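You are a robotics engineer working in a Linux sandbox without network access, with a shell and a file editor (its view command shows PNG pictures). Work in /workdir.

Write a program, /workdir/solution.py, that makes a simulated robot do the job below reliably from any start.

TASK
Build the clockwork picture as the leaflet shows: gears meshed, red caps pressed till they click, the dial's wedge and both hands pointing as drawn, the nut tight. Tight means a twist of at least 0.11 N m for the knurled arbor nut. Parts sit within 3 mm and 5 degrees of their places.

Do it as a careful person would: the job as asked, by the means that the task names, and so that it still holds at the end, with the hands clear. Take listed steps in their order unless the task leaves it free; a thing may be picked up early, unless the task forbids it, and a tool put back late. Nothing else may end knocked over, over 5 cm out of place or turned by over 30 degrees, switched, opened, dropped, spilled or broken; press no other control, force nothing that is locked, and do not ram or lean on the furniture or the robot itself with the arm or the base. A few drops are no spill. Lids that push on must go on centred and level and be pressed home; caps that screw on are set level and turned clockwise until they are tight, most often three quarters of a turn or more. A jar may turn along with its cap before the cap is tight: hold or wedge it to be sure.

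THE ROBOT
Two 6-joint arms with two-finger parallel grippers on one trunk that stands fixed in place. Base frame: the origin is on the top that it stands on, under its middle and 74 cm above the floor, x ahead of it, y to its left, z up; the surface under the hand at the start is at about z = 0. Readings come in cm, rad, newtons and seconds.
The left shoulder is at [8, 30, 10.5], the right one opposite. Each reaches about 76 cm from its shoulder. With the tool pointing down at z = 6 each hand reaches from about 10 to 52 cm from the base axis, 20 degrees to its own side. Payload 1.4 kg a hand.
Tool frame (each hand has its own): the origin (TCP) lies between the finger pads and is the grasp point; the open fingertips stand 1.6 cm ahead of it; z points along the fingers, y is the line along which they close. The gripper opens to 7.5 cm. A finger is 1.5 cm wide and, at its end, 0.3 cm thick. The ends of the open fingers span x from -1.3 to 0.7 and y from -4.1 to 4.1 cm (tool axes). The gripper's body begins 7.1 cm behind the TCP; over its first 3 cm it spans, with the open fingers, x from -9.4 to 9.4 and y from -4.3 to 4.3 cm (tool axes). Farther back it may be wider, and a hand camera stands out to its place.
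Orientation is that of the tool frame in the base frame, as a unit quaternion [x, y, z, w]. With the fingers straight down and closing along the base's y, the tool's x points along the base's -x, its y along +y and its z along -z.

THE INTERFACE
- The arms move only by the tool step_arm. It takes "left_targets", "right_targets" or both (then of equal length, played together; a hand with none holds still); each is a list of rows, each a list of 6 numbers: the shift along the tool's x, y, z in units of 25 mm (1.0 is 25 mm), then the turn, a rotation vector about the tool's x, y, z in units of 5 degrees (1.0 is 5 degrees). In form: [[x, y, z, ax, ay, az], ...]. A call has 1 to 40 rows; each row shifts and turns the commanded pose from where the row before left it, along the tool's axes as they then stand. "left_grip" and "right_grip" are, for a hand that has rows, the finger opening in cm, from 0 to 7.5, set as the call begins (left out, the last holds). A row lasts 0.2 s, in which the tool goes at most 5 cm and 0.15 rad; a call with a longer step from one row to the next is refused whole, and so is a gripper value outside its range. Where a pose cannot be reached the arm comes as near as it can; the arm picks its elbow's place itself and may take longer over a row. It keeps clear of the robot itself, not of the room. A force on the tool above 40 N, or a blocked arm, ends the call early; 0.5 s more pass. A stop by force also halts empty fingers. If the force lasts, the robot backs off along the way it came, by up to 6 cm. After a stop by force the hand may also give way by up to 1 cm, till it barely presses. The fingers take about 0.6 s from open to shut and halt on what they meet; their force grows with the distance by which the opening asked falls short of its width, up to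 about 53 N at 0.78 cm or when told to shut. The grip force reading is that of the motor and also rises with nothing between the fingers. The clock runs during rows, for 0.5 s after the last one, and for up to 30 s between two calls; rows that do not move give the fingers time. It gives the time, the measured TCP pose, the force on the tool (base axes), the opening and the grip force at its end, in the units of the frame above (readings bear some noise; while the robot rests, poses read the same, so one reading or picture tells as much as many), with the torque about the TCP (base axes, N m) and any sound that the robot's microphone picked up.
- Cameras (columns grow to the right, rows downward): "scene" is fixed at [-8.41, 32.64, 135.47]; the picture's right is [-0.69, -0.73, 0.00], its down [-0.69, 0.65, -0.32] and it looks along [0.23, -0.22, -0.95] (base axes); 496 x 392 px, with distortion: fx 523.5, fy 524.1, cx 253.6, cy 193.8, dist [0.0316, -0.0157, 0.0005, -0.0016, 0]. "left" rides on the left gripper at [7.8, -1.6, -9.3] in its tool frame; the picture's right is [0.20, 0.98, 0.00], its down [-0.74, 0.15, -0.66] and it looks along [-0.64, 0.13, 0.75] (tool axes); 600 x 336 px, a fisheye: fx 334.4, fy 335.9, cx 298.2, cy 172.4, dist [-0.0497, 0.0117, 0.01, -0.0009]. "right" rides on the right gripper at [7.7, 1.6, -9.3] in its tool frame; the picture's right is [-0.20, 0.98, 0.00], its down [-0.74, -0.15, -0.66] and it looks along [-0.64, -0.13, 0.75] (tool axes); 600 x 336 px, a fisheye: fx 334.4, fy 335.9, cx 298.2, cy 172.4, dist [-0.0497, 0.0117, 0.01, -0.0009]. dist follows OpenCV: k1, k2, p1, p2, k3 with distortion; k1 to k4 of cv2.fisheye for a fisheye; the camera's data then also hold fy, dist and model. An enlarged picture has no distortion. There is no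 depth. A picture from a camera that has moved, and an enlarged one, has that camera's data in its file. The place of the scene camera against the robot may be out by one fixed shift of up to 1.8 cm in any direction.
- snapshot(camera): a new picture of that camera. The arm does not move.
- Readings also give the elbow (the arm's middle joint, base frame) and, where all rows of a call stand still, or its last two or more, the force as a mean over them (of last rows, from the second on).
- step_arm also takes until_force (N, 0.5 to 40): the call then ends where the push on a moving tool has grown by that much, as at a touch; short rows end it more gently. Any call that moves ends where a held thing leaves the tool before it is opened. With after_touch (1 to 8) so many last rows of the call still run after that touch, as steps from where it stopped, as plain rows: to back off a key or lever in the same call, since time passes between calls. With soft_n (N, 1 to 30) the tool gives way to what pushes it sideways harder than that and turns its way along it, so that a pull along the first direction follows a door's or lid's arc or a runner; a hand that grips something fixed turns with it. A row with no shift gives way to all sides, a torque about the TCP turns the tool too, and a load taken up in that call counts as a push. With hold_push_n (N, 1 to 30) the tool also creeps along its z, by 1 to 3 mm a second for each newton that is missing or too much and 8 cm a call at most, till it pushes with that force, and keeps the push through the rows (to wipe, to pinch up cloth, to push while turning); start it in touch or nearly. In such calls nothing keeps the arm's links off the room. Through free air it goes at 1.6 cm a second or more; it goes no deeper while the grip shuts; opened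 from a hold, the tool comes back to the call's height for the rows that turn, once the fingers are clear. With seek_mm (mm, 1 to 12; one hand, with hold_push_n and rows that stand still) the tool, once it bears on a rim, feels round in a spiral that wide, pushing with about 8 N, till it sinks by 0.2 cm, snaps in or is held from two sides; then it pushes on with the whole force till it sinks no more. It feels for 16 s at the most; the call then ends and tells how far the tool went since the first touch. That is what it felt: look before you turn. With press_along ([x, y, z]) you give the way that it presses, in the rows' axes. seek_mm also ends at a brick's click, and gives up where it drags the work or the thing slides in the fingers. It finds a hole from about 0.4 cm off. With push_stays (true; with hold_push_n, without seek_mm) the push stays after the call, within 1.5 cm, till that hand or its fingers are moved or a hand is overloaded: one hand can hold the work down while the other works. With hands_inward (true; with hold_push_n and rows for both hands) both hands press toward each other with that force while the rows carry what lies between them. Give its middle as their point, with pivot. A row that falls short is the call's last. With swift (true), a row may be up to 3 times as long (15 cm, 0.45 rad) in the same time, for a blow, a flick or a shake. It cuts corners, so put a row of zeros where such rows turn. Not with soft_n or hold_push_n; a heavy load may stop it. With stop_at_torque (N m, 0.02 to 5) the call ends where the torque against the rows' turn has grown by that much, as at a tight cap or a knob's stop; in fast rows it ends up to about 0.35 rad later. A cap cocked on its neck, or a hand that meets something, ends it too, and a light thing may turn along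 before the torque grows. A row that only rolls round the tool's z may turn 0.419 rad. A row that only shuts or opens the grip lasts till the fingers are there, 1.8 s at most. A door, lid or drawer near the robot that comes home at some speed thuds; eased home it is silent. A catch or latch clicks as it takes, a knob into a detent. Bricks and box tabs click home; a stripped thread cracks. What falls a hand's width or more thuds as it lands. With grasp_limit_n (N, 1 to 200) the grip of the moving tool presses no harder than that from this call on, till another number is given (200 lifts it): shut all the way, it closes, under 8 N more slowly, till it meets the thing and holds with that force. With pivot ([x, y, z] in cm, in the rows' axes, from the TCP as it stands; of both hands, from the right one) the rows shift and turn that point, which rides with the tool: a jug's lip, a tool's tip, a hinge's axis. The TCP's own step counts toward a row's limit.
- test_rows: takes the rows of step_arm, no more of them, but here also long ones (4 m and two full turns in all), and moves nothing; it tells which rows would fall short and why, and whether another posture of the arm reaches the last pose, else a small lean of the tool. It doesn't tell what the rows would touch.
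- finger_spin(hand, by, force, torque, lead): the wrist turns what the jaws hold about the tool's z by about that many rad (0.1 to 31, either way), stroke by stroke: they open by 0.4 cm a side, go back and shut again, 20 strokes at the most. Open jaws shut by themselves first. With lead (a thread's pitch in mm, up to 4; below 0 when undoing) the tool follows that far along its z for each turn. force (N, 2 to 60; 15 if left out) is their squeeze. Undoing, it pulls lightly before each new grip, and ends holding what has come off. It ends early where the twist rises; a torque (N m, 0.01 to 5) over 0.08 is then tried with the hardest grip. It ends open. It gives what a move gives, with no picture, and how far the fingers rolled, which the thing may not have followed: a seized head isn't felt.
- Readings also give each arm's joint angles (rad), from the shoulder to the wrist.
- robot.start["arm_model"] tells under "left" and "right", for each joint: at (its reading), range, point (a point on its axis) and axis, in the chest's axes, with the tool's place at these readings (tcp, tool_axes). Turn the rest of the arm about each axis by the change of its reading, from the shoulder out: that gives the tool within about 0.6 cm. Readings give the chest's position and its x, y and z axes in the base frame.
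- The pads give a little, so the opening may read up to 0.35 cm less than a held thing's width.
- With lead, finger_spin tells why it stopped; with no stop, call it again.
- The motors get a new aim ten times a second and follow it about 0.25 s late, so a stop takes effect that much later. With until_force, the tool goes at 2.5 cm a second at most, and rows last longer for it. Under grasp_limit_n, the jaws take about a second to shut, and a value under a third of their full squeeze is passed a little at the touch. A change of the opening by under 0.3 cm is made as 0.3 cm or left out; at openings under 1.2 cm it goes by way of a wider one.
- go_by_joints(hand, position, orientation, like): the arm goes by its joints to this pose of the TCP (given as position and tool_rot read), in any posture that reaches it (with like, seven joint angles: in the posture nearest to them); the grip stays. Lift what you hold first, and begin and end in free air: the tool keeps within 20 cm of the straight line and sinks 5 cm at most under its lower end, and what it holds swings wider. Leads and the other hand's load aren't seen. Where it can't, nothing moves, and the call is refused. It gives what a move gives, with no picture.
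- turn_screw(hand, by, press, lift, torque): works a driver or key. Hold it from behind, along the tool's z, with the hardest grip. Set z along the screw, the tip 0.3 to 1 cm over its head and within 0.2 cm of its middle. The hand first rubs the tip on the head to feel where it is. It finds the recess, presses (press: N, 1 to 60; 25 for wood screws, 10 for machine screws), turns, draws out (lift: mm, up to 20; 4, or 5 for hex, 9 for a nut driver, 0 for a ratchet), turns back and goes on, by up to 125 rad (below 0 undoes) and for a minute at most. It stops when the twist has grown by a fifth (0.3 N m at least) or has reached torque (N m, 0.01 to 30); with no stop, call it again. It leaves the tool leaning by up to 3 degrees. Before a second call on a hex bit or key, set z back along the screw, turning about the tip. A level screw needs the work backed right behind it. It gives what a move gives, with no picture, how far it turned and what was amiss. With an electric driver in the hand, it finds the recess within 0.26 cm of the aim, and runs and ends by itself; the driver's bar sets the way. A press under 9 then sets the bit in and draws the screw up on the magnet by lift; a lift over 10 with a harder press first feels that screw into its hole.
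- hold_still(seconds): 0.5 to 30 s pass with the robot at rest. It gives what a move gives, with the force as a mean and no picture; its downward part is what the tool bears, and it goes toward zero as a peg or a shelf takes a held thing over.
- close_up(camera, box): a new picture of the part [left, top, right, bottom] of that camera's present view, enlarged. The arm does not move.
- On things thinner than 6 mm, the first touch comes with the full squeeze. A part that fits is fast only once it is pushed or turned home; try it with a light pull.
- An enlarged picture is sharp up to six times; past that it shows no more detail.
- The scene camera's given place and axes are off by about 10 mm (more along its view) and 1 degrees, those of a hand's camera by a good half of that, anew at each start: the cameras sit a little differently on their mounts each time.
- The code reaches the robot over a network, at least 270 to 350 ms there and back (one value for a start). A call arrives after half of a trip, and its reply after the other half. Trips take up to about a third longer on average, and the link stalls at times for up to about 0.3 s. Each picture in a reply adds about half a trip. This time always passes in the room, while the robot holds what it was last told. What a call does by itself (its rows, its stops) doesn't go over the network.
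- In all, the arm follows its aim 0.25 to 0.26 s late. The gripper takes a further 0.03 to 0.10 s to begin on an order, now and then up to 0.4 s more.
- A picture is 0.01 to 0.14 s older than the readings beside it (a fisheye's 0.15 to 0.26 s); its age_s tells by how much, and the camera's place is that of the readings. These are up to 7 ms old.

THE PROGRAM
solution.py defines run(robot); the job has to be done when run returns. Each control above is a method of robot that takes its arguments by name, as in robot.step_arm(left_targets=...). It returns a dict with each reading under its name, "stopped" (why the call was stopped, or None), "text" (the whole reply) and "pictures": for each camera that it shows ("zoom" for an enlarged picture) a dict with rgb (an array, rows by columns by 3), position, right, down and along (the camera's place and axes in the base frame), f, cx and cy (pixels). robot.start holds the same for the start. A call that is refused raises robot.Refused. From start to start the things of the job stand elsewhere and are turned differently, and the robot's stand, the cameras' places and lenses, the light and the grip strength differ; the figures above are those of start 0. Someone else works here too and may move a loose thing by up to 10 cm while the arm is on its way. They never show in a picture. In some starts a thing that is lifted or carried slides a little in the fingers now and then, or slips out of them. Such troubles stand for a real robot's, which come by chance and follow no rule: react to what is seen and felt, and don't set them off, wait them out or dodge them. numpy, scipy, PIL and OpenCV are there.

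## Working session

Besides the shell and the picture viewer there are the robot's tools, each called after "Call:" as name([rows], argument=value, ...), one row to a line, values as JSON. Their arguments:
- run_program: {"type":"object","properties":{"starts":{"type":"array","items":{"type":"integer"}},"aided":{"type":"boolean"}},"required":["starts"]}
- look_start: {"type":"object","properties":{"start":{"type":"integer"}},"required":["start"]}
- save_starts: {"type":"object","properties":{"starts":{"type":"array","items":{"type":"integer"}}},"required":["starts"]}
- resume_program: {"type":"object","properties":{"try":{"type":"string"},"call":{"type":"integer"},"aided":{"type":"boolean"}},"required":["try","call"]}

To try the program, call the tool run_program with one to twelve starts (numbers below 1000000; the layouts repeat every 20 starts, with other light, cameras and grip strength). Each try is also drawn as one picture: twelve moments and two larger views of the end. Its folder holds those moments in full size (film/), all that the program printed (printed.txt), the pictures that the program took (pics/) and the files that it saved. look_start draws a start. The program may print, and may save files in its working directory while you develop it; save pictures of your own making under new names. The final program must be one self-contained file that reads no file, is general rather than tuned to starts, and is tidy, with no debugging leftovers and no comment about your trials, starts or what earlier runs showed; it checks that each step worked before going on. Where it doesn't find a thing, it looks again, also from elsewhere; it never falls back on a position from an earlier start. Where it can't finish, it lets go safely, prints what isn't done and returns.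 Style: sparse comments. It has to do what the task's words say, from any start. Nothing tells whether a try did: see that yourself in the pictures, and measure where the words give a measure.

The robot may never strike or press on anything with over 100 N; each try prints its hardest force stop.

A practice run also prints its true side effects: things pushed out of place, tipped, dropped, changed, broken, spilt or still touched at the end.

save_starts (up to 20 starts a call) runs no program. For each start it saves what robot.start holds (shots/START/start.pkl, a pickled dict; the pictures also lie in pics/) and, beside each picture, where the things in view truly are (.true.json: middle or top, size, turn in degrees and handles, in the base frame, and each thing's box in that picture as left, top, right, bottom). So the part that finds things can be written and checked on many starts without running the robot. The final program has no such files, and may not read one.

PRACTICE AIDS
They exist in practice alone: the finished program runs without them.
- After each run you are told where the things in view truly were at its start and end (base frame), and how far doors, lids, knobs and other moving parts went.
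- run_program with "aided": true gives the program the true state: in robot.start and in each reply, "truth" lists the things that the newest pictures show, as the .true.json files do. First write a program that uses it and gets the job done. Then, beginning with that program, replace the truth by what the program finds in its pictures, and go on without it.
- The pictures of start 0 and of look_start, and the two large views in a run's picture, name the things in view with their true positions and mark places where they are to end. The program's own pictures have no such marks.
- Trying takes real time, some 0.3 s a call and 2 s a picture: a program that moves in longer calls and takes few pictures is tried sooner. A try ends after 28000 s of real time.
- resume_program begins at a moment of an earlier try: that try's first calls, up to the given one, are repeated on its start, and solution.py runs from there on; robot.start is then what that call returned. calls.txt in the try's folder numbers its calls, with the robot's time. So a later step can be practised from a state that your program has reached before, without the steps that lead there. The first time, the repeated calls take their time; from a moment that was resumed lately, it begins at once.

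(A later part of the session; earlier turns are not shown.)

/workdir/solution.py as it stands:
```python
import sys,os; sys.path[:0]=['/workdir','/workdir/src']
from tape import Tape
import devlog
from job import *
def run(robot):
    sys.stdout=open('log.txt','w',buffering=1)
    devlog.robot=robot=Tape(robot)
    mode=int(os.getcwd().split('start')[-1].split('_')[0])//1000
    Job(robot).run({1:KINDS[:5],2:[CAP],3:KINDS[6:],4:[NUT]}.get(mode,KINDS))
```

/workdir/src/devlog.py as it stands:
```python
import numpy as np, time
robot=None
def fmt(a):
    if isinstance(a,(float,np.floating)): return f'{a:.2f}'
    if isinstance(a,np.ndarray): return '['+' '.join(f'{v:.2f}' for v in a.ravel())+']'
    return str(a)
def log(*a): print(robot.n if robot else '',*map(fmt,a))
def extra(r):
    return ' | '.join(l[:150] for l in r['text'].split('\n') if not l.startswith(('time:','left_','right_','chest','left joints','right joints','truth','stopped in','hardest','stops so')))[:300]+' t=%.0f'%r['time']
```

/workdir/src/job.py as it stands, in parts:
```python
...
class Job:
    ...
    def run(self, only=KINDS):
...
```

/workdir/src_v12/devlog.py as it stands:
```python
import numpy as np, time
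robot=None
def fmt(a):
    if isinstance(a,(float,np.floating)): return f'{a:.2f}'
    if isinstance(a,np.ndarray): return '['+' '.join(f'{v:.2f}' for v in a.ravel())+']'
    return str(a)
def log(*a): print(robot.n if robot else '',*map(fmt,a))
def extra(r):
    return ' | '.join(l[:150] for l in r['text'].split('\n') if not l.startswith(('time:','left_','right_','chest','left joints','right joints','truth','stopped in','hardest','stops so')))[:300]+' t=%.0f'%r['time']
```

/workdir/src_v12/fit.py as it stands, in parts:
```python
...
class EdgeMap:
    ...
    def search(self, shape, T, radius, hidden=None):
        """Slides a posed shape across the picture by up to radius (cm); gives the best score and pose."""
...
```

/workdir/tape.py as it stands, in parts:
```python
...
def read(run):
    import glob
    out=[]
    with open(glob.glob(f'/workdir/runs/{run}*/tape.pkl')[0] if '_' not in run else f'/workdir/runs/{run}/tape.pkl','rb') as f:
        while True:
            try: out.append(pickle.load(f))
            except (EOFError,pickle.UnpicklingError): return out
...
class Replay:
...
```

Call:
run_program(starts=[5000,5001,5002,5003,5004,5005,5006,5007,5008,5009,5010,5011], aided=true)

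```text
start 5000: the simulator could not run this start; take another

start 5001: the program ran to its end; ended at 1442 s after 725 calls; force stops 0; side effects: none; picture: runs/013_start5001/film.png
truly, at the start (base frame, cm): painted slate with axles middle [26.1, 14.4, 2.6], turned 170.0 degrees; brass gear wheel middle [38.0, 48.3, 1.4], turned -104.0 degrees; silver gear wheel middle [25.6, 41.7, 1.4], turned 5.0 degrees; copper gear wheel middle [25.1, 30.4, 1.4], turned -105.0 degrees; black gear wheel middle [39.5, 35.3, 1.3], turned -111.0 degrees; blue gear wheel middle [16.6, 48.2, 0.8], turned -116.0 degrees; clock dial middle [34.0, -6.7, 1.0], turned 98.0 degrees; black hour hand middle [33.4, -26.2, 1.1], turned -91.0 degrees; blue minute hand middle [28.0, -19.0, 1.1], turned 64.0 degrees; red axle cap middle [18.7, -23.1, 0.7], turned 84.0 degrees; red axle cap middle [20.4, -7.3, 1.3], turned 90.0 degrees; red axle cap middle [29.0, -27.9, 1.3], turned -68.0 degrees; red axle cap middle [18.7, -30.7, 0.7], turned 150.0 degrees; knurled arbor nut middle [38.3, -22.8, 1.2], turned 88.0 degrees; gear wheel board middle [29.5, 39.5, 0.3], turned -90.0 degrees; clock parts board middle [29.5, -19.5, 0.3], turned -90.0 degrees
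truly, at the end (base frame, cm): painted slate with axles middle [26.1, 14.4, 2.6], turned 170.0 degrees; brass gear wheel middle [35.2, 14.1, 2.5], turned -157.0 degrees; silver gear wheel middle [31.6, 17.7, 2.5], turned -64.0 degrees; copper gear wheel middle [27.6, 15.3, 2.5], turned 164.0 degrees; black gear wheel middle [23.5, 14.6, 2.5], turned 111.0 degrees; blue gear wheel middle [21.1, 17.6, 2.5], turned 116.0 degrees; clock dial middle [16.3, 11.7, 2.1], turned 170.0 degrees; blue minute hand middle [26.0, -0.6, 0.5], turned -105.0 degrees; red axle cap middle [35.2, 14.0, 4.0], turned -169.0 degrees; red axle cap middle [27.7, 15.3, 4.0], turned -101.0 degrees; red axle cap middle [31.6, 17.6, 4.0], turned 66.0 degrees; red axle cap middle [23.5, 14.6, 4.0], turned -144.0 degrees; red axle cap middle [21.1, 17.5, 4.0], turned 172.0 degrees; knurled arbor nut middle [38.3, -22.8, 1.2], turned 88.0 degrees; gear wheel board middle [29.5, 39.5, 0.3], turned -90.0 degrees; napkin middle [25.0, -45.3, 2.0], its own corners [[24.1, -36.5, 0.1], [22.7, -43.5, 0.6], [24.0, -55.7, 0.1], [33.1, -39.4, 0.1]], 24% lying open

start 5002: the program ran to its end; ended at 1117 s after 449 calls; force stops 0; side effects: none; picture: runs/013_start5002/film.png
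truly, at the start (base frame, cm): painted slate with axles middle [31.5, -0.6, 2.6], turned 169.0 degrees; brass gear wheel middle [38.8, 32.0, 1.4], turned -90.0 degrees; silver gear wheel middle [19.3, 33.0, 0.8], turned 147.0 degrees; copper gear wheel middle [30.7, 15.3, 1.4], turned 177.0 degrees; black gear wheel middle [24.2, 15.9, 1.2], turned 93.0 degrees; blue gear wheel middle [27.4, 33.3, 1.4], turned 95.0 degrees; clock dial middle [38.4, -22.1, 1.0], turned 177.0 degrees; black hour hand middle [41.3, -35.8, 1.1], turned 179.0 degrees; blue minute hand middle [26.0, -39.6, 1.1], turned 160.0 degrees; red axle cap middle [44.4, -44.5, 0.7], turned -54.0 degrees; red axle cap middle [30.2, -40.4, 1.3], turned 31.0 degrees; red axle cap middle [32.0, -34.7, 1.3], turned 40.0 degrees; red axle cap middle [27.7, -33.8, 1.3], turned 15.0 degrees; knurled arbor nut middle [35.9, -48.3, 1.0], turned -175.0 degrees; clock parts board middle [33.8, -35.2, 0.3], turned -89.0 degrees; gear wheel board middle [34.5, 24.5, 0.3], turned -90.0 degrees
truly, at the end (base frame, cm): painted slate with axles middle [31.5, -0.6, 2.6], turned 169.0 degrees; brass gear wheel middle [40.6, -1.2, 2.5], turned -29.0 degrees; silver gear wheel middle [37.0, 2.6, 2.5], turned -33.0 degrees; copper gear wheel middle [33.1, 0.4, 2.5], turned 161.0 degrees; black gear wheel middle [28.8, -0.3, 2.5], turned 112.0 degrees; blue gear wheel middle [26.6, 2.8, 2.5], turned 40.0 degrees; clock dial middle [21.7, -3.0, 2.0], turned 169.0 degrees; black hour hand middle [20.9, -2.9, 2.9], turned 79.0 degrees; blue minute hand middle [22.5, -3.2, 3.8], turned -101.0 degrees; knurled arbor nut middle [21.6, -3.0, 4.9], turned -38.0 degrees; clock parts board middle [33.8, -35.2, 0.3], turned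 -89.0 degrees; rumpled yellow t-shirt middle [29.0, 52.4, 2.8], its own corners (two of the hem, then the upper outer ends) [[22.7, 54.2, 0.2], [25.6, 45.5, 0.2], [28.6, 42.8, 0.1], [24.6, 60.6, 0.1]], the middle of its top edge [38.9, 50.3, 0.2], 20% lying open; gear wheel board middle [34.5, 24.5, 0.3], turned -90.0 degrees; napkin middle [30.0, -60.3, 2.0], its own corners [[29.1, -51.5, 0.1], [27.7, -58.5, 0.6], [29.0, -70.7, 0.1], [38.1, -54.4, 0.1]], 24% lying open; red ribbon reel middle [62.5, -50.0, 1.2], turned -90.0 degrees; pad of kraft card middle [64.5, 52.0, 0.9], turned -83.0 degrees

start 5003: the program ran to its end; ended at 999 s after 390 calls; force stops 0; side effects: none; picture: runs/013_start5003/film.png
truly, at the start (base frame, cm): painted slate with axles middle [24.2, 14.4, 2.6], turned -88.0 degrees; brass gear wheel middle [31.0, 52.7, 1.4], turned -117.0 degrees; silver gear wheel middle [8.4, 49.7, 0.8], turned 21.0 degrees; copper gear wheel middle [21.8, 35.2, 1.4], turned -69.0 degrees; black gear wheel middle [29.5, 37.2, 1.4], turned -124.0 degrees; blue gear wheel middle [19.6, 49.5, 1.4], turned 88.0 degrees; clock dial middle [27.9, -8.2, 1.1], turned 165.0 degrees; black hour hand middle [22.1, -19.4, 1.1], turned 102.0 degrees; blue minute hand middle [28.8, -17.7, 1.1], turned 70.0 degrees; red axle cap middle [20.4, -14.5, 1.3], turned 9.0 degrees; red axle cap middle [15.6, -13.2, 1.3], turned 43.0 degrees; red axle cap middle [31.8, -28.2, 0.7], turned -176.0 degrees; red axle cap middle [22.5, -25.9, 1.3], turned -135.0 degrees; red axle cap middle [21.7, -10.0, 1.3], turned -111.0 degrees; knurled arbor nut middle [34.9, -11.2, 0.7], turned 63.0 degrees; clockwork leaflet middle [49.7, 16.3, 13.3], turned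 -87.0 degrees
truly, at the end (base frame, cm): painted slate with axles middle [24.2, 14.4, 2.6], turned -88.0 degrees; brass gear wheel middle [22.8, 23.4, 2.5], turned 124.0 degrees; silver gear wheel middle [20.0, 19.1, 2.5], turned -173.0 degrees; copper gear wheel middle [23.0, 15.7, 2.5], turned -176.0 degrees; black gear wheel middle [24.5, 11.8, 2.5], turned 143.0 degrees; blue gear wheel middle [22.1, 8.9, 2.5], turned -23.0 degrees; clock dial middle [28.8, 5.4, 2.0], turned -88.0 degrees; black hour hand middle [28.9, 4.6, 2.9], turned -178.0 degrees; blue minute hand middle [28.8, 6.3, 3.8], turned 2.0 degrees; red axle cap middle [23.0, 15.7, 4.0], turned 147.0 degrees; red axle cap middle [20.0, 19.1, 4.0], turned 53.0 degrees; red axle cap middle [22.1, 8.9, 4.0], turned -174.0 degrees; red axle cap middle [24.5, 11.8, 4.0], turned -44.0 degrees; red axle cap middle [22.8, 23.4, 4.0], turned -73.0 degrees; knurled arbor nut middle [28.8, 5.4, 4.9], turned -58.0 degrees; napkin middle [20.0, -40.3, 2.0], its own corners [[19.1, -31.5, 0.1], [17.7, -38.5, 0.6], [19.0, -50.7, 0.1], [28.1, -34.4, 0.1]], 24% lying open

start 5004: the program ran to its end; ended at 1577 s after 698 calls; force stops 0; side effects: none; picture: runs/013_start5004/film.png
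truly, at the start (base frame, cm): painted slate with axles middle [29.6, 10.4, 2.6], turned -97.0 degrees; brass gear wheel middle [35.3, 44.9, 1.4], turned 29.0 degrees; silver gear wheel middle [16.4, 45.7, 0.8], turned 64.0 degrees; copper gear wheel middle [29.1, 31.5, 1.4], turned -104.0 degrees; black gear wheel middle [37.8, 35.4, 1.4], turned 180.0 degrees; blue gear wheel middle [25.8, 40.6, 1.4], turned 4.0 degrees; clock dial middle [38.7, -30.9, 0.9], turned 27.0 degrees; black hour hand middle [26.7, -22.2, 1.1], turned -1.0 degrees; blue minute hand middle [19.0, -20.3, 1.1], turned 170.0 degrees; red axle cap middle [25.6, -29.6, 1.3], turned -102.0 degrees; red axle cap middle [28.0, -8.3, 1.3], turned 126.0 degrees; red axle cap middle [19.2, -33.8, 0.7], turned -21.0 degrees; red axle cap middle [16.8, -10.3, 0.7], turned -84.0 degrees; red axle cap middle [30.8, -18.0, 1.3], turned -17.0 degrees; knurled arbor nut middle [37.6, -10.3, 1.2], turned -158.0 degrees; gear wheel board middle [29.5, 39.5, 0.3], turned -90.0 degrees
truly, at the end (base frame, cm): painted slate with axles middle [29.7, 10.4, 2.6], turned -97.0 degrees; brass gear wheel middle [29.5, 19.5, 2.5], turned -15.0 degrees; silver gear wheel middle [26.2, 15.6, 2.5], turned 30.0 degrees; copper gear wheel middle [28.6, 11.9, 2.5], turned -146.0 degrees; black gear wheel middle [29.6, 7.8, 2.5], turned 32.0 degrees; blue gear wheel middle [26.8, 5.3, 2.5], turned -83.0 degrees; clock dial middle [32.9, 0.8, 2.0], turned -97.0 degrees; black hour hand middle [32.8, 0.1, 2.9], turned 174.0 degrees; blue minute hand middle [33.0, 1.7, 3.8], turned -7.0 degrees; red axle cap middle [28.6, 11.9, 4.0], turned 109.0 degrees; red axle cap middle [26.1, 15.6, 4.0], turned -133.0 degrees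; knurled arbor nut middle [32.9, 0.8, 4.9], turned 163.0 degrees; gear wheel board middle [29.5, 39.5, 0.3], turned -90.0 degrees; napkin middle [25.0, -45.3, 2.0], its own corners [[24.1, -36.5, 0.1], [22.7, -43.5, 0.6], [24.0, -55.7, 0.1], [33.1, -39.4, 0.1]], 24% lying open; clock parts board middle [28.4, -19.3, 0.3], turned -93.0 degrees; rumpled yellow t-shirt middle [24.0, 67.4, 2.8], its own corners (two of the hem, then the upper outer ends) [[17.7, 69.2, 0.2], [20.6, 60.5, 0.2], [23.6, 57.8, 0.1], [19.6, 75.6, 0.1]], the middle of its top edge [33.9, 65.3, 0.2], 20% lying open

start 5005: the simulator could not run this start; take another

start 5006: the program ran to its end; ended at 893 s after 442 calls; force stops 0; side effects: arbor nut is still touched; picture: runs/013_start5006/film.png
truly, at the start (base frame, cm): painted slate with axles middle [21.5, 5.0, 2.6], turned 2.0 degrees; brass gear wheel middle [34.6, 47.0, 1.3], turned 29.0 degrees; silver gear wheel middle [20.6, 35.6, 1.4], turned -81.0 degrees; copper gear wheel middle [28.1, 34.4, 1.4], turned -105.0 degrees; black gear wheel middle [19.9, 22.8, 1.3], turned -4.0 degrees; blue gear wheel middle [21.8, 43.3, 1.4], turned 158.0 degrees; clock dial middle [28.2, -20.4, 1.1], turned 104.0 degrees; black hour hand middle [19.5, -29.2, 1.1], turned -76.0 degrees; blue minute hand middle [21.4, -12.1, 1.1], turned -75.0 degrees; red axle cap middle [20.0, -18.4, 1.3], turned 102.0 degrees; red axle cap middle [33.4, -33.8, 1.3], turned 126.0 degrees; red axle cap middle [13.1, -20.3, 0.7], turned -81.0 degrees; red axle cap middle [34.6, -23.9, 1.3], turned -170.0 degrees; red axle cap middle [25.0, -27.8, 1.3], turned 172.0 degrees; knurled arbor nut middle [17.5, -33.6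, 1.2], turned 143.0 degrees; clockwork leaflet middle [48.6, -7.1, 13.3], turned -91.0 degrees
truly, at the end (base frame, cm): painted slate with axles middle [21.5, 5.0, 2.6], turned 2.0 degrees; brass gear wheel middle [12.6, 3.4, 2.5], turned -145.0 degrees; silver gear wheel middle [16.9, 0.7, 2.5], turned 129.0 degrees; copper gear wheel middle [20.2, 3.7, 2.5], turned 173.0 degrees; black gear wheel middle [24.1, 5.3, 2.5], turned 21.0 degrees; blue gear wheel middle [27.1, 2.9, 2.5], turned 41.0 degrees; clock dial middle [30.5, 9.6, 2.1], turned 2.0 degrees; blue minute hand middle [29.6, 9.6, 3.9], turned 93.0 degrees; red axle cap middle [12.6, 3.4, 4.0], turned 90.0 degrees; red axle cap middle [24.2, 5.3, 4.0], turned -81.0 degrees; red axle cap middle [27.1, 2.9, 4.0], turned -18.0 degrees; red axle cap middle [20.2, 3.7, 4.0], turned 173.0 degrees; red axle cap middle [16.9, 0.7, 4.0], turned -113.0 degrees; knurled arbor nut middle [25.2, -36.8, 11.9], turned -132.0 degrees; gear wheel board middle [25.7, 36.9, 0.3], turned -81.0 degrees; napkin middle [20.0, -50.3, 2.0], its own corners [[19.1, -41.5, 0.1], [17.7, -48.5, 0.6], [19.0, -60.7, 0.1], [28.1, -44.4, 0.1]], 24% lying open

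start 5007: the program ran to its end; ended at 798 s after 374 calls; force stops 1, the hardest at 40 N; side effects: none; picture: runs/013_start5007/film.png
truly, at the start (base frame, cm): painted slate with axles middle [34.8, 16.2, 2.6], turned -90.0 degrees; brass gear wheel middle [41.0, 52.3, 1.4], turned -176.0 degrees; silver gear wheel middle [21.5, 46.4, 0.8], turned -86.0 degrees; copper gear wheel middle [43.7, 36.0, 1.4], turned -91.0 degrees; black gear wheel middle [28.4, 56.8, 1.4], turned -111.0 degrees; blue gear wheel middle [29.0, 47.9, 1.4], turned 39.0 degrees; clock dial middle [23.8, -25.9, 0.9], turned -106.0 degrees; black hour hand middle [24.1, -10.4, 0.8], turned 148.0 degrees; blue minute hand middle [45.9, -12.6, 0.5], turned -89.0 degrees; red axle cap middle [35.8, -27.9, 0.9], turned -110.0 degrees; red axle cap middle [40.1, -17.2, 1.3], turned -108.0 degrees; red axle cap middle [43.3, -26.7, 1.3], turned -160.0 degrees; red axle cap middle [23.9, -16.7, 0.7], turned 47.0 degrees; red axle cap middle [36.4, -19.5, 1.3], turned 117.0 degrees; knurled arbor nut middle [26.0, -5.8, 1.2], turned 76.0 degrees; napkin middle [30.0, -40.3, 2.0], its own corners [[29.1, -31.5, 0.1], [27.7, -38.5, 0.6], [29.0, -50.7, 0.1], [38.1, -34.4, 0.1]], 24% lying open
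truly, at the end (base frame, cm): painted slate with axles middle [34.8, 16.2, 2.6], turned -90.0 degrees; brass gear wheel middle [33.6, 25.2, 2.5], turned 90.0 degrees; silver gear wheel middle [30.6, 20.9, 2.5], turned -144.0 degrees; copper gear wheel middle [33.6, 17.5, 2.5], turned 163.0 degrees; black gear wheel middle [35.1, 13.5, 2.5], turned 140.0 degrees; blue gear wheel middle [32.5, 10.7, 2.5], turned -25.0 degrees; clock dial middle [23.9, -25.8, 0.9], turned -104.0 degrees; black hour hand middle [24.1, -10.3, 0.7], turned 156.0 degrees; blue minute hand middle [45.9, -12.6, 0.5], turned -89.0 degrees; red axle cap middle [35.7, -27.5, 0.7], turned -110.0 degrees; red axle cap middle [33.6, 25.2, 4.0], turned -4.0 degrees; red axle cap middle [35.0, 13.5, 4.0], turned -127.0 degrees; red axle cap middle [30.6, 20.9, 4.0], turned -152.0 degrees; red axle cap middle [33.6, 17.5, 4.0], turned -101.0 degrees; knurled arbor nut middle [26.0, -5.6, 1.2], turned 76.0 degrees; napkin middle [30.0, -40.3, 2.0], its own corners [[29.1, -31.5, 0.1], [27.7, -38.5, 0.6], [29.0, -50.7, 0.1], [38.1, -34.4, 0.1]], 24% lying open

start 5008: the program ran to its end; ended at 1104 s after 455 calls; force stops 0; side effects: none; picture: runs/013_start5008/film.png
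truly, at the start (base frame, cm): painted slate with axles middle [34.5, 5.0, 2.6], turned -90.0 degrees; brass gear wheel middle [43.2, 42.0, 1.4], turned 177.0 degrees; silver gear wheel middle [26.3, 35.5, 1.4], turned -19.0 degrees; copper gear wheel middle [42.7, 24.8, 1.4], turned 148.0 degrees; black gear wheel middle [23.8, 29.0, 1.1], turned -124.0 degrees; blue gear wheel middle [24.1, 43.0, 1.2], turned 121.0 degrees; clock dial middle [42.7, -24.4, 1.1], turned -58.0 degrees; black hour hand middle [27.9, -16.5, 1.1], turned 4.0 degrees; blue minute hand middle [35.5, -30.2, 1.1], turned -166.0 degrees; red axle cap middle [45.3, -11.0, 0.7], turned 158.0 degrees; red axle cap middle [36.6, -36.8, 1.3], turned 4.0 degrees; red axle cap middle [30.0, -31.6, 1.3], turned 82.0 degrees; red axle cap middle [31.7, -21.2, 1.3], turned -152.0 degrees; red axle cap middle [35.2, -16.1, 1.3], turned -68.0 degrees; knurled arbor nut middle [28.0, -38.3, 1.2], turned -117.0 degrees; clock parts board middle [33.9, -27.3, 0.3], turned -86.0 degrees
truly, at the end (base frame, cm): painted slate with axles middle [34.5, 5.0, 2.6], turned -90.0 degrees; brass gear wheel middle [33.3, 14.0, 2.5], turned 172.0 degrees; silver gear wheel middle [30.3, 9.8, 2.5], turned -83.0 degrees; copper gear wheel middle [33.3, 6.3, 2.5], turned -178.0 degrees; black gear wheel middle [34.7, 2.3, 2.5], turned 142.0 degrees; blue gear wheel middle [32.2, -0.5, 2.5], turned 67.0 degrees; clock dial middle [38.8, -4.2, 2.0], turned -90.0 degrees; black hour hand middle [38.8, -4.9, 2.9], turned -180.0 degrees; blue minute hand middle [38.8, -3.3, 3.8], turned 0.0 degrees; red axle cap middle [33.3, 14.0, 4.0], turned -180.0 degrees; red axle cap middle [32.2, -0.5, 4.0], turned 149.0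 degrees; red axle cap middle [34.7, 2.4, 4.0], turned 24.0 degrees; red axle cap middle [33.3, 6.3, 4.0], turned 72.0 degrees; red axle cap middle [30.4, 9.8, 4.0], turned -72.0 degrees; knurled arbor nut middle [38.8, -4.2, 4.9], turned -166.0 degrees; gear wheel board middle [34.5, 34.5, 0.3], turned -90.0 degrees

start 5009: the program did not end by itself; ended at 61 s after 29 calls; force stops 0; side effects: none; picture: runs/013_start5009/film.png
truly, at the start (base frame, cm): painted slate with axles middle [31.5, 6.5, 2.6], turned -175.0 degrees; brass gear wheel middle [41.1, 41.4, 1.4], turned -123.0 degrees; silver gear wheel middle [29.3, 34.0, 1.4], turned -90.0 degrees; copper gear wheel middle [35.6, 26.1, 1.4], turned 167.0 degrees; black gear wheel middle [29.0, 46.5, 1.4], turned -47.0 degrees; blue gear wheel middle [12.6, 40.6, 0.8], turned -3.0 degrees; clock dial middle [30.3, -17.2, 1.1], turned 81.0 degrees; black hour hand middle [36.2, -27.9, 1.1], turned -35.0 degrees; blue minute hand middle [42.9, -27.0, 1.1], turned -119.0 degrees; red axle cap middle [39.1, -22.7, 1.3], turned -131.0 degrees; red axle cap middle [36.9, -10.8, 0.7], turned 175.0 degrees; red axle cap middle [35.7, -37.8, 1.3], turned 144.0 degrees; red axle cap middle [44.6, -12.8, 1.0], turned 172.0 degrees; red axle cap middle [40.8, -15.1, 1.3], turned -20.0 degrees; knurled arbor nut middle [30.9, -30.8, 1.2], turned 69.0 degrees; gear wheel board middle [34.5, 34.5, 0.3], turned -90.0 degrees
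truly, at the end (base frame, cm): painted slate with axles middle [31.5, 6.5, 2.6], turned -175.0 degrees; brass gear wheel middle [41.1, 41.4, 1.4], turned -123.0 degrees; silver gear wheel middle [29.3, 34.0, 1.4], turned -90.0 degrees; copper gear wheel middle [35.6, 26.1, 1.4], turned 167.0 degrees; black gear wheel middle [29.0, 46.5, 1.4], turned -47.0 degrees; clock dial middle [30.3, -17.2, 1.1], turned 81.0 degrees; black hour hand middle [36.2, -27.9, 1.1], turned -35.0 degrees; blue minute hand middle [42.9, -27.0, 1.1], turned -119.0 degrees; red axle cap middle [39.1, -22.7, 1.3], turned -131.0 degrees; red axle cap middle [36.9, -10.8, 0.7], turned 175.0 degrees; red axle cap middle [44.6, -12.8, 1.0], turned 172.0 degrees; red axle cap middle [40.8, -15.1, 1.3], turned -20.0 degrees; knurled arbor nut middle [30.9, -30.8, 1.2], turned 69.0 degrees; gear wheel board middle [34.5, 34.5, 0.3], turned -90.0 degrees; clock parts board middle [36.2, -25.5, 0.3], turned -81.0 degrees; clockwork leaflet middle [61.8, -4.3, 13.3], turned -98.0 degrees

start 5010: the program ran to its end; ended at 647 s after 307 calls; force stops 0; side effects: none; picture: runs/013_start5010/film.png
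truly, at the start (base frame, cm): painted slate with axles middle [31.4, 12.8, 2.6], turned 6.0 degrees; brass gear wheel middle [39.2, 47.3, 1.4], turned -92.0 degrees; silver gear wheel middle [30.3, 39.4, 1.4], turned -48.0 degrees; copper gear wheel middle [39.2, 30.2, 1.4], turned -92.0 degrees; black gear wheel middle [41.1, 39.6, 1.4], turned -9.0 degrees; blue gear wheel middle [13.1, 43.9, 0.8], turned -87.0 degrees; clock dial middle [36.2, -11.2, 1.1], turned 99.0 degrees; black hour hand middle [28.0, -15.7, 1.1], turned 110.0 degrees; blue minute hand middle [26.3, -6.9, 1.0], turned 178.0 degrees; red axle cap middle [29.8, -27.8, 1.3], turned -172.0 degrees; red axle cap middle [47.1, -18.7, 0.8], turned -63.0 degrees; red axle cap middle [23.7, -15.8, 0.7], turned -72.0 degrees; red axle cap middle [25.6, -12.0, 1.3], turned 154.0 degrees; red axle cap middle [25.5, -28.0, 1.3], turned 130.0 degrees; knurled arbor nut middle [32.0, -32.5, 1.0], turned 157.0 degrees; gear wheel board middle [34.6, 40.0, 0.3], turned -92.0 degrees
truly, at the end (base frame, cm): painted slate with axles middle [31.4, 12.8, 2.6], turned 6.0 degrees; brass gear wheel middle [22.6, 10.7, 2.5], turned -174.0 degrees; silver gear wheel middle [27.0, 8.2, 2.5], turned -109.0 degrees; copper gear wheel middle [30.2, 11.5, 2.5], turned -122.0 degrees; black gear wheel middle [34.0, 13.3, 2.5], turned -16.0 degrees; blue gear wheel middle [37.1, 11.1, 2.5], turned 120.0 degrees; clock dial middle [36.2, -11.2, 1.1], turned 99.0 degrees; black hour hand middle [28.0, -15.7, 1.1], turned 110.0 degrees; blue minute hand middle [26.3, -6.9, 1.0], turned 178.0 degrees; red axle cap middle [27.1, 8.2, 4.0], turned -41.0 degrees; red axle cap middle [34.0, 13.3, 4.0], turned -67.0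 degrees; red axle cap middle [22.6, 10.7, 4.0], turned -137.0 degrees; red axle cap middle [25.6, -12.0, 1.3], turned 154.0 degrees; red axle cap middle [30.2, 11.4, 4.0], turned -31.0 degrees; knurled arbor nut middle [32.0, -32.5, 1.0], turned 158.0 degrees; napkin middle [30.0, -45.3, 2.0], its own corners [[29.1, -36.5, 0.1], [27.7, -43.5, 0.6], [29.0, -55.7, 0.1], [38.1, -39.4, 0.1]], 24% lying open

start 5011: the program ran to its end; ended at 722 s after 362 calls; force stops 0; side effects: none; picture: runs/013_start5011/film.png
truly, at the start (base frame, cm): painted slate with axles middle [34.5, 5.0, 2.6], turned -90.0 degrees; brass gear wheel middle [43.2, 43.9, 1.4], turned -63.0 degrees; silver gear wheel middle [32.3, 38.2, 1.4], turned 20.0 degrees; copper gear wheel middle [27.5, 25.6, 1.4], turned 139.0 degrees; black gear wheel middle [27.5, 48.2, 1.1], turned -138.0 degrees; blue gear wheel middle [16.6, 39.9, 0.8], turned 115.0 degrees; clock dial middle [33.7, -17.2, 1.1], turned 28.0 degrees; black hour hand middle [33.4, -25.8, 1.1], turned 143.0 degrees; blue minute hand middle [24.2, -17.2, 0.9], turned -166.0 degrees; red axle cap middle [27.1, -11.0, 0.7], turned -54.0 degrees; red axle cap middle [26.6, -27.3, 1.3], turned -73.0 degrees; red axle cap middle [25.9, -29.8, 1.3], turned -131.0 degrees; red axle cap middle [38.4, -31.2, 1.3], turned -139.0 degrees; red axle cap middle [26.3, -37.2, 1.3], turned 97.0 degrees; knurled arbor nut middle [32.8, -32.4, 1.2], turned -26.0 degrees; clock parts board middle [34.8, -26.8, 0.3], turned -86.0 degrees
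truly, at the end (base frame, cm): painted slate with axles middle [34.5, 5.0, 2.6], turned -90.0 degrees; brass gear wheel middle [33.3, 14.0, 2.5], turned -74.0 degrees; silver gear wheel middle [30.4, 9.8, 2.5], turned -84.0 degrees; copper gear wheel middle [33.3, 6.4, 2.5], turned 123.0 degrees; black gear wheel middle [34.7, 2.4, 2.5], turned 104.0 degrees; blue gear wheel middle [32.2, -0.5, 2.5], turned -72.0 degrees; clock dial middle [38.8, -4.2, 2.1], turned -89.0 degrees; black hour hand middle [33.4, -25.8, 1.1], turned 143.0 degrees; blue minute hand middle [24.3, -17.2, 0.9], turned -166.0 degrees; red axle cap middle [32.2, -0.5, 4.0], turned -20.0 degrees; red axle cap middle [33.3, 14.0, 4.0], turned -11.0 degrees; red axle cap middle [30.4, 9.8, 4.0], turned -179.0 degrees; red axle cap middle [33.3, 6.3, 4.0], turned 174.0 degrees; red axle cap middle [34.7, 2.4, 4.0], turned -128.0 degrees; knurled arbor nut middle [32.8, -32.4, 1.2], turned -26.0 degrees; gear wheel board middle [34.5, 34.5, 0.3], turned -90.0 degrees
```

```bash
cd /workdir && cat > sm.py <<'E'
import sys,glob,re
for d in sorted(glob.glob(f'runs/{sys.argv[1]}*')):
    try: L=open(d+'/log.txt').read().split('\n')
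    except: continue
    out=[];pe=0
    for l in L:
        n=l.split(' ')[0]
        if '=====' in l: out.append(f'|{l.split("===== ")[1][:3]}@{n}')
        elif 'SETBACK' in l: out.append(f'[{n} '+l.split('SETBACK ')[1].replace('the ','')[:60]+']')
        elif 'FAILED' in l: out.append('FAILED')
        elif 'halfway' in l and (not out or out[-1]!='h'): out.append('h')
        elif 'PECK' in l:
            k=int(re.search(r' (\d+) \[',l).group(1))
            if k>=2:
                if out[-1].startswith('p'): out.pop()
                out.append(f'p{k+1}')
        elif 'leant' in l or "robot's body" in l: out.append(f'<{n} LEANT>')
        elif 'hardest' in l or 'force on the tool went' in l: out.append(f'<{n} FORCE>')
    print(d[5:],' '.join(out))
    p=open(d+'/printed.txt').read().strip()
    if p: print('   ',p[-500:])
E
python sm.py 013
```

```text
013_start5000 
013_start5001 |bra@43 |sil@69 |cop@90 p7 |bla@129 |blu@154 |cap@178 |cap@213 |cap@243 h |cap@292 |cap@320 h |dia@371 |hou@395 [407 slate is not where it was] h |min@443 [455 slate is not where it was] h [475 slate is not where it was] h [495 slate is not where it was] h [515 slate is not where it was] h [535 slate is not where it was] h [555 slate is not where it was] h [575 slate is not where it was] h [595 slate is not where it was] h [615 slate is not where it was] h [635 slate is not where it was] h [655 slate is not where it was] h [675 slate is not where it was] h [695 slate is not where it was] h [715 slate is not where it was] h FAILED
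013_start5002 |bra@43 p3 |sil@71 |cop@92 |bla@116 p4 |blu@146 |cap@167 |cap@188 |cap@208 |cap@231 |cap@252 h |dia@307 |hou@329 |min@365 |nut@386 h
013_start5003 |bra@51 |sil@73 |cop@94 |bla@118 |blu@139 |cap@163 |cap@186 |cap@207 |cap@227 |cap@255 |dia@275 |hou@297 |min@322 |nut@343
013_start5004 |bra@42 |sil@64 |cop@85 |bla@106 p3 |blu@133 |cap@154 |cap@177 |cap@202 |cap@226 h |cap@277 [282 cap has moved] h |dia@346 |hou@367 |min@391 |nut@412 [490 nut does not come tight] [554 nut does not come tight] [618 nut does not come tight] [682 nut does not come tight]
013_start5005 
013_start5006 |bra@48 |sil@70 |cop@94 |bla@118 |blu@139 p7 |cap@181 |cap@202 |cap@222 |cap@242 |cap@262 <268 LEANT> [268 fingers do not get round cap] h |dia@319 |hou@343 |min@364 |nut@386 [417 nut does not come tight] [427 nut is not where it was] [441 nut is out of reach] [441 nut is out of reach] [441 nut is out of reach] [441 nut is out of reach] [441 nut is out of reach] [441 nut is out of reach] [441 nut is out of reach] [441 nut is out of reach] [441 nut is out of reach] [441 nut is out of reach] [441 nut is out of reach] [441 nut is out of reach] FAILED
013_start5007 |bra@47 |sil@69 |cop@90 |bla@111 |blu@135 |cap@156 h |cap@196 |cap@216 h |cap@253 h |cap@290 [323 cap is not where it was] [330 cap is not where it was] [356 cap is not where it was] [373 cap is out of reach] [373 cap is out of reach] [373 cap is out of reach] [373 cap is out of reach] [373 cap is out of reach] [373 cap is out of reach] [373 cap is out of reach] [373 cap is out of reach] [373 cap is out of reach] [373 cap is out of reach] [373 cap is out of reach] FAILED
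013_start5008 |bra@41 |sil@75 |cop@102 |bla@126 p4 |blu@159 p4 |cap@189 h |cap@239 |cap@266 |cap@286 |cap@310 |dia@330 |hou@354 |min@378 |nut@405
013_start5009 
013_start5010 |bra@48 |sil@69 |cop@90 |bla@111 |blu@138 |cap@162 |cap@193 |cap@213 |cap@239 h |cap@290 [306 cap is out of reach] [306 cap is out of reach] [306 cap is out of reach] [306 cap is out of reach] [306 cap is out of reach] [306 cap is out of reach] [306 cap is out of reach] [306 cap is out of reach] [306 cap is out of reach] [306 cap is out of reach] [306 cap is out of reach] [306 cap is out of reach] [306 cap is out of reach] [306 cap is out of reach] FAILED
013_start5011 |bra@51 p3 |sil@79 |cop@100 p3 |bla@127 |blu@154 p4 |cap@184 h |cap@224 |cap@251 |cap@274 |cap@294 |dia@332 |hou@356 [361 hour hand is out of reach] [361 hour hand is out of reach] [361 hour hand is out of reach] [361 hour hand is out of reach] [361 hour hand is out of reach] [361 hour hand is out of reach] [361 hour hand is out of reach] [361 hour hand is out of reach] [361 hour hand is out of reach] [361 hour hand is out of reach] [361 hour hand is out of reach] [361 hour hand is out of reach] [361 hour hand is out of reach] [361 hour hand is out of reach] FAILED
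```

```bash
cd /workdir && ls runs/013_start5009 runs/013_start5000; tail -4 runs/013_start5009/log.txt | cut -c1-200; tail -3 runs/013_start5009/calls.txt | cut -c1-200; tail -3 runs/013_start5000/log.txt runs/013_start5005/log.txt| cut -c1-200; free -g; nproc; df -h /workdir | tail -1; awk '$1>=395 && $1<=410' runs/013_start5001/log.txt | cut -c1-200;  awk '$1>=449 && $1<=456' runs/013_start5001/log.txt | cut -c1-200
```

```text
runs/013_start5000:
log.txt
pics
printed.txt
solution.py
tape.pkl

runs/013_start5009:
calls.txt
film
film.png
log.txt
pics
printed.txt
solution.py
tape.pkl
26    step right 4 [25.13 -6.90 16.11] F [-0.07 0.12 -0.01] 0.00   t=57
27 slate 0.69 624.26
27 learn right [-0.75 -0.56 -0.11] [2.20 -2.87 -0.05] -> [-0.01 -0.01 -0.17] [0.22 -0.33 0.02] [0.07 -0.00 -0.41 -2.73 0.68 -0.09] [32.95 6.33] -173.99
28    step right 11 [38.22 -14.21 12.15] F [-1.03 -0.65 0.03] 0.00   t=61
27 57.0 s close_up
28 60.7 s step_arm
29 61.0 s close_up
               total        used        free      shared  buff/cache   available
Mem:               3           0           3           0           0           3
Swap:              0           0           0
2
/dev/vda        252G  5.2G   76G   7% /
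395 on slate dial 0.78 249.30 [9.23 4.27 -0.07] [0.03 -0.03 -0.07] [-0.08 -0.40 0.01]
395 ===== hour hand
395 choose hour hand [(69, 'r', False), (13, 'r', True)]
396    step left 14 [26.11 36.07 13.26] F [-0.84 0.24 -0.30] 6.78   t=805
397    step right 8 [34.00 -26.23 5.81] F [0.30 0.70 -0.30] 2.97   t=807
398 look hour hand 0.74 149.38 [34.44 -26.49 0.68] [0.08 -0.29 0.05] 1.85
398 choose hour hand [(70, 'r', False), (14, 'r', True)]
399    step right 3 [34.47 -26.29 3.87] F [-1.40 0.40 0.70] 2.97   t=810
400 look hour hand 0.67 133.92 [34.48 -26.36 0.65] [0.04 0.13 -0.03] 1.88
401    step right 7 [34.66 -26.32 2.01] F [0.70 -0.10 1.20] 2.97   t=814
401 grasp miss [-0.15 -0.00 0.04] 0.34
402    step right 4 [34.63 -26.35 1.99] F [0.61 0.00 0.33] 1.65   t=816
403    step right 4 [34.75 -26.19 3.72] F [-0.10 0.40 -1.00] 1.65   t=818
404 load hour hand 0.76 98.90 [0.09 0.01 1.74] d [-0.05 0.01 -0.07] [-0.08 0.15 -0.09] axis [-0.07 -0.08]
405    step right 32 [15.31 11.64 8.16] F [-0.50 0.60 0.60] 1.65   t=827
406 sight 0.37 97.56 2.54
407 sight wide 0.00 0
407 SETBACK the slate is not where it was
408    step right 2 [15.32 11.72 8.72] F [0.30 -2.10 -0.70] 1.65   t=831
409    step right 2 [15.36 11.71 8.84] F [0.10 0.60 -0.20] 1.65   t=832
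409 halfway 0.11 665 1.80 [33.99 1.08 1.74 1.92 0.00 -0.00]
410    step right 7 [21.97 -0.03 8.60] F [0.74 1.36 0.15] 1.65   t=835
449    step right 7 [30.69 -19.63 2.13] F [-0.50 -0.90 1.70] 2.85   t=914
449 grasp miss [-0.09 -0.12 -0.04] 0.77
450    step right 4 [30.64 -19.57 2.11] F [-0.75 -0.60 0.59] 1.65   t=916
451    step right 4 [30.85 -19.60 3.67] F [0.30 -0.90 -0.20] 1.65   t=918
452 load minute hand 0.74 130.42 [0.11 -0.00 1.85] d [0.00 -0.00 -0.04] [0.67 -0.18 -0.28] axis [-0.24 0.67]
453    step right 36 [15.05 11.81 8.55] F [0.80 1.00 0.00] 1.65   t=927
454 sight 0.38 101.76 1.70
455 sight wide 0.00 0
455 SETBACK the slate is not where it was
456    step right 2 [15.11 11.84 8.98] F [0.50 -1.80 -0.20] 1.65   t=932tail: option used in invalid context -- 3
```

```bash
cd /workdir && awk '$1>=428 && $1<=500 || $1>=682' runs/013_start5004/log.txt | grep -v 'step\|sight\|learn' | cut -c1-220 | head -50;  awk '$1>=396 && $1<=441' runs/013_start5006/log.txt | grep -v 'sight\|learn' | cut -c1-220 | head -42
```

```text
429 load nut 0.85 103.04 [-0.14 0.01 1.90] d [-0.00 -0.00 0.00] [0.01 -0.00 0.05] axis [0.13 0.25]
429 off [0.03 0.01 1.42] [0.16 0.00 -0.07]
432 load nut 0.87 105.43 [-0.13 0.01 1.90] d [0.00 0.00 -0.00] [0.02 0.08 -0.09] axis [0.05 0.27]
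432 off [-0.02 -0.04 0.49] [-0.08 0.12 -0.26]
432 PECK nut 0 [-0.02 -0.04 0.49] snap
434 spin [32.90 -0.74 7.19] [-0.90 -1.17 0.50] 5.80 snap fingers rolled: 6.999 | strokes: 4 t=929
436 on slate nut 0.83 123.22 [9.21 4.27 3.08] [-0.03 -0.02 0.08] [-0.04 0.14 -8.61]
438 spin [32.64 -0.81 6.90] [1.92 1.51 0.46] 3.79 snap fingers rolled: 6.999 | strokes: 3 t=964
440 on slate nut 0.81 115.98 [9.18 4.28 2.99] [0.00 0.03 -0.09] [-0.01 0.02 -8.52]
442 spin [33.04 -0.16 7.40] [-0.61 -0.86 -0.62] 0.00 snap fingers rolled: 6.632 | strokes: 3 | stopped: the grip shut on nothing t=1028
444 on slate nut 0.84 91.17 [9.22 4.33 2.92] [0.06 -0.02 -0.07] [0.04 -0.29 -2.16]
446 spin [33.09 -0.26 7.26] [-1.42 -1.13 3.09] 0.00 snap fingers rolled: 0.0 | strokes: 0 | stopped: the jaws are shut, and hold nothing t=1035
448 on slate nut 0.85 92.22 [9.22 4.33 2.93] [0.00 0.00 0.01] [-0.01 0.01 0.01]
450 spin [33.06 -0.33 7.31] [-1.11 0.24 4.05] 0.00 snap fingers rolled: 0.0 | strokes: 0 | stopped: the jaws are shut, and hold nothing t=1042
452 on slate nut 0.83 86.34 [9.17 4.31 2.94] [-0.03 0.05 0.01] [0.12 -0.06 0.09]
454 spin [33.03 -0.52 7.29] [-2.34 -0.75 3.08] 0.00 snap fingers rolled: 0.0 | strokes: 0 | stopped: the jaws are shut, and hold nothing t=1048
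456 on slate nut 0.84 87.78 [9.21 4.33 2.91] [0.03 -0.04 -0.02] [-0.11 0.02 -0.07]
458 spin [33.08 -0.54 7.27] [-2.35 -0.72 3.03] 0.00 snap fingers rolled: 0.0 | strokes: 0 | stopped: the jaws are shut, and hold nothing t=1055
460 on slate nut 0.83 85.76 [9.22 4.32 2.92] [0.00 -0.01 0.01] [-0.02 0.00 0.02]
462 spin [33.11 -0.52 7.26] [-2.64 -1.38 3.66] 0.00 snap fingers rolled: 0.0 | strokes: 0 | stopped: the jaws are shut, and hold nothing t=1062
464 on slate nut 0.85 87.13 [9.22 4.33 2.92] [0.00 0.00 -0.00] [0.00 -0.01 0.01]
466 spin [33.08 -0.52 7.28] [-2.20 -1.57 3.64] 0.00 snap fingers rolled: 0.0 | strokes: 0 | stopped: the jaws are shut, and hold nothing t=1068
468 on slate nut 0.84 86.59 [9.22 4.33 2.91] [-0.00 0.00 -0.01] [0.00 0.01 0.06]
470 spin [33.11 -0.51 7.27] [-2.04 -1.08 3.84] 0.00 snap fingers rolled: 0.0 | strokes: 0 | stopped: the jaws are shut, and hold nothing t=1074
472 on slate nut 0.83 85.44 [9.22 4.33 2.92] [0.00 -0.01 0.01] [-0.00 0.00 -0.04]
474 spin [33.09 -0.53 7.30] [-2.02 -0.57 3.79] 0.00 snap fingers rolled: 0.0 | strokes: 0 | stopped: the jaws are shut, and hold nothing t=1081
476 on slate nut 0.84 86.41 [9.22 4.33 2.93] [0.00 -0.00 0.00] [0.00 0.00 0.01]
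478 spin [33.13 -0.50 7.27] [-2.45 -1.67 3.28] 0.00 snap fingers rolled: 0.0 | strokes: 0 | stopped: the jaws are shut, and hold nothing t=1088
480 on slate nut 0.84 87.77 [9.22 4.33 2.92] [-0.00 0.00 -0.00] [0.00 0.00 -0.03]
482 spin [33.11 -0.50 7.27] [-1.97 -1.27 4.20] 0.00 snap fingers rolled: 0.0 | strokes: 0 | stopped: the jaws are shut, and hold nothing t=1094
484 on slate nut 0.84 87.58 [9.22 4.33 2.91] [-0.00 0.00 -0.01] [-0.01 -0.01 -0.04]
486 spin [33.12 -0.50 7.29] [-1.90 -0.73 3.77] 0.00 snap fingers rolled: 0.0 | strokes: 0 | stopped: the jaws are shut, and hold nothing t=1100
488 on slate nut 0.84 86.17 [9.22 4.33 2.93] [0.00 -0.01 0.01] [-0.01 0.03 0.15]
490 SETBACK the nut does not come tight
498 spin [33.02 -0.16 7.36] [0.18 0.29 0.14] 0.01 snap fingers rolled: 4.887 | strokes: 3 | stopped: the grip shut on nothing t=1155
500 on slate nut 0.83 89.24 [9.23 4.33 2.88] [0.03 0.03 -0.12] [0.09 -0.12 11.51]
682 SETBACK the nut does not come tight
690 spin [33.08 -0.38 6.85] [-0.30 -0.21 -0.02] 3.74 snap fingers rolled: 3.735 | strokes: 4 | stopped: the twist at the wrist rose to the torque asked for t=1553
692 on slate nut 0.85 126.63 [9.24 4.28 2.71] [0.04 -0.02 -0.29] [-0.03 -0.12 8.17]
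694 spin [32.99 -0.39 6.17] [-0.95 -0.68 -0.45] 3.55 snap fingers rolled: 0.0 | strokes: 2 | stopped: the twist at the wrist rose to the torque asked for t=1568
696 on slate nut 0.84 125.60 [9.23 4.29 2.69] [-0.00 0.01 -0.02] [-0.06 -0.01 -3.43]
396    step right 28 [30.22 10.54 8.45] F [-1.60 -1.80 -0.90] 2.23   t=817
398 load nut 0.80 87.79 [-0.08 0.02 1.81] d [0.01 0.01 -0.02] [-0.06 -0.03 -0.20] axis [-0.21 -0.27]
398 off [0.05 -0.01 2.38] [0.05 -2.99 0.35]
399    step right 5 [30.20 10.51 7.54] F [-1.10 0.70 0.20] 2.23   t=821
401 load nut 0.76 84.11 [-0.08 0.02 1.81] d [0.00 -0.00 -0.00] [0.01 -0.01 0.01] axis [-0.20 -0.26]
401 off [-0.03 -0.05 1.48] [-0.29 0.41 -0.02]
402    step right 7 [30.07 10.62 6.55] F [-0.80 -1.90 -2.30] 2.23 stopped in row 7 (right hand): touch  t=825
404 load nut 0.76 84.17 [-0.08 0.02 1.80] d [0.00 0.00 -0.01] [0.01 0.10 -0.59] axis [-0.30 -0.25]
404 off [0.02 0.04 0.50] [0.03 -0.21 0.59]
404 PECK nut 0 [0.02 0.04 0.50] snap
405    step right 6 [30.07 10.65 6.48] F [-0.10 -0.57 4.12] 2.23   t=829
406 spin [30.12 10.61 6.49] [1.20 1.05 5.69] 2.26 snap fingers rolled: 0.0 | strokes: 0 | stopped: the wrist has no room to roll t=831
408 on slate nut 0.77 85.27 [9.18 4.34 3.20] [0.02 0.04 0.20] [0.08 -0.18 0.84]
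409    step right 5 [30.18 10.60 6.56] F [0.70 0.50 1.60] 2.23   t=835
410 spin [30.16 10.60 6.56] [1.04 1.65 3.21] 2.26 snap fingers rolled: 0.0 | strokes: 0 | stopped: the wrist has no room to roll t=838
412 on slate nut 0.76 84.52 [9.18 4.34 3.20] [0.00 -0.00 -0.00] [-0.00 -0.01 0.17]
413    step right 5 [30.21 10.56 6.70] F [-0.50 -0.70 -1.50] 2.23   t=841
414 spin [30.19 10.54 6.60] [1.25 2.59 0.09] 2.26 snap fingers rolled: 0.0 | strokes: 0 | stopped: the wrist has no room to roll t=844
416 on slate nut 0.79 87.84 [9.19 4.31 3.22] [-0.02 -0.03 0.02] [0.23 -0.40 -0.01]
417    step right 5 [30.19 10.46 8.97] F [1.00 1.60 0.10] 2.23   t=847
417 SETBACK the nut does not come tight
417 choose nut [(61, 'l', False), (1, 'l', True), (70, 'r', False), (19, 'r', True)]
418    step right 26 [26.35 -36.28 12.76] F [1.19 -0.34 0.08] 2.23   t=854
419    step left 13 [30.20 10.32 10.66] F [-1.46 0.86 -0.75] 3.66   t=857
420 look nut 0.21 32.00 [30.10 10.58 4.70] [-0.13 0.09 -0.70] 5.86
422 scan nut [34.60 -9.04 1.20] 0.36 28.09 [33.94 -9.03 -0.36] 39.21
423 scan nut [55.98 13.96 1.20] 0.41 29.75 [55.57 13.13 1.12] 35.69
424 scan nut [35.35 26.71 1.20] 0.15 22.75 [35.57 27.75 0.12] 25.61
425 scan nut [40.98 17.34 1.20] 0.11 16.67 [40.08 16.55 0.31] 20.43
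426 scan nut [38.48 14.59 1.20] 0.21 20.72 [39.36 13.88 0.96] 34.03
427 scan nut [36.73 5.09 1.20] 0.15 23.20 [36.79 5.74 1.70] 33.28
427 SETBACK the nut is not where it was
428    step left 13 [34.73 18.15 14.03] F [1.64 -0.77 0.61] 0.00   t=870
430 scan nut [39.31 15.07 1.20] 0.17 24.98 [40.39 15.09 0.87] 35.60
431 scan nut [34.56 15.20 1.20] 0.16 23.32 [34.36 14.29 1.14] 40.35
432 scan nut [41.94 18.07 1.20] 0.11 15.36 [42.57 17.09 0.88] 25.50
433 scan nut [56.94 15.95 1.20] 0.40 31.42 [55.92 15.05 1.13] 46.31
434 scan nut [41.31 8.95 1.20] 0.18 24.02 [40.81 7.82 0.45] 29.55
435    step left 23 [23.56 4.72 13.99] F [1.04 -1.43 0.11] 0.00   t=881
437 scan nut [17.55 22.42 1.20] 0.17 27.56 [17.94 20.52 1.27] 34.87
438 scan nut [34.92 25.92 1.20] 0.27 20.74 [35.47 25.82 -0.45] 46.75
439 scan nut [34.55 -10.33 1.20] 0.15 19.56 [34.98 -11.48 0.46] 34.76
```

```bash
cd /workdir && cat > prof.py <<'E'
import sys,time,resource,cProfile,pstats,io; sys.path[:0]=['/workdir','/workdir/src']
from tape import *
import devlog
from job import *
r=Replay(sys.argv[1]); devlog.robot=r
print('rss after load',resource.getrusage(0).ru_maxrss/1e3)
so=sys.stdout; sys.stdout=open('/tmp/rep.txt','w')
t=time.process_time(); p=cProfile.Profile(); p.enable()
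try: Job(r).run()
except Done as e: print(e,file=so)
p.disable(); sys.stdout=so
print('cpu',time.process_time()-t,'calls',r.n,'rss',resource.getrusage(0).ru_maxrss/1e3)
pstats.Stats(p).sort_stats('cumtime').print_stats(18)
E
python prof.py 013_start5003 2>&1 | cut -c1-150 | grep -v '^$'; ls -la --time-style=full-iso runs/013_start50*/log.txt runs/013_start50*/solution.py | awk '{print $7,$9}' | cut -c1-8,19- | paste - -; dmesg 2>/dev/null | tail -5
```

```text
rss after load 197.052
cpu 48.831415117 calls 390 rss 1554.708
         14255625 function calls (14231853 primitive calls) in 48.838 seconds
   Ordered by: cumulative time
   List reduced from 429 to 18 due to restriction <18>
   ncalls  tottime  percall  cumtime  percall filename:lineno(function)
        1    0.005    0.005   48.835   48.835 /workdir/src/job.py:393(run)
        2    0.002    0.001   25.112   12.556 /workdir/src/bench.py:194(survey)
        7    0.003    0.000   25.012    3.573 /workdir/src/bench.py:159(scan)
       52    0.098    0.002   24.450    0.470 /workdir/src/search.py:121(locate)
       37    0.003    0.000   22.514    0.608 /workdir/src/bench.py:143(identify)
       14    0.000    0.000   21.105    1.507 /workdir/src/job.py:378(install)
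       14    0.000    0.000   21.100    1.507 /workdir/src/job.py:352(attempt)
      903    1.462    0.002   18.813    0.021 /workdir/src/fit.py:196(fit)
    13272    0.810    0.000   18.593    0.001 /workdir/src/fit.py:181(model_edges)
     8824    1.481    0.000   14.483    0.002 /workdir/src/fit.py:249(search)
34102/10330    0.023    0.000   14.361    0.001 {built-in method builtins.max}
      355    0.005    0.000   14.260    0.040 /workdir/src/search.py:114(refine)
     1141    0.006    0.000   14.244    0.012 /workdir/src/search.py:118(<genexpr>)
    13272    2.243    0.000    9.588    0.001 /workdir/src/fit.py:74(visible)
       14    0.000    0.000    9.479    0.677 /workdir/src/job.py:230(slide_on)
       48    0.001    0.000    8.796    0.183 /workdir/src/job.py:186(measure)
   483568    8.789    0.000    8.789    0.000 {method 'reduce' of 'numpy.ufunc' objects}
       14    0.001    0.000    7.252    0.518 /workdir/src/job.py:198(line_up)
11:23:31 runs/013_start5000/log.txt	11:20:09 runs/013_start5000/solution.py
12:13:25 runs/013_start5001/log.txt	11:19:35 runs/013_start5001/solution.py
12:07:43 runs/013_start5002/log.txt	11:19:03 runs/013_start5002/solution.py
12:02:26 runs/013_start5003/log.txt	11:19:36 runs/013_start5003/solution.py
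12:30:14 runs/013_start5004/log.txt	11:20:10 runs/013_start5004/solution.py
11:23:29 runs/013_start5005/log.txt	11:20:05 runs/013_start5005/solution.py
12:00:16 runs/013_start5006/log.txt	11:19:37 runs/013_start5006/solution.py
11:54:55 runs/013_start5007/log.txt	11:19:03 runs/013_start5007/solution.py
12:06:38 runs/013_start5008/log.txt	11:19:36 runs/013_start5008/solution.py
11:21:03 runs/013_start5009/log.txt	11:19:03 runs/013_start5009/solution.py
11:51:15 runs/013_start5010/log.txt	11:19:03 runs/013_start5010/solution.py
11:55:44 runs/013_start5011/log.txt	11:20:09 runs/013_start5011/solution.py
```

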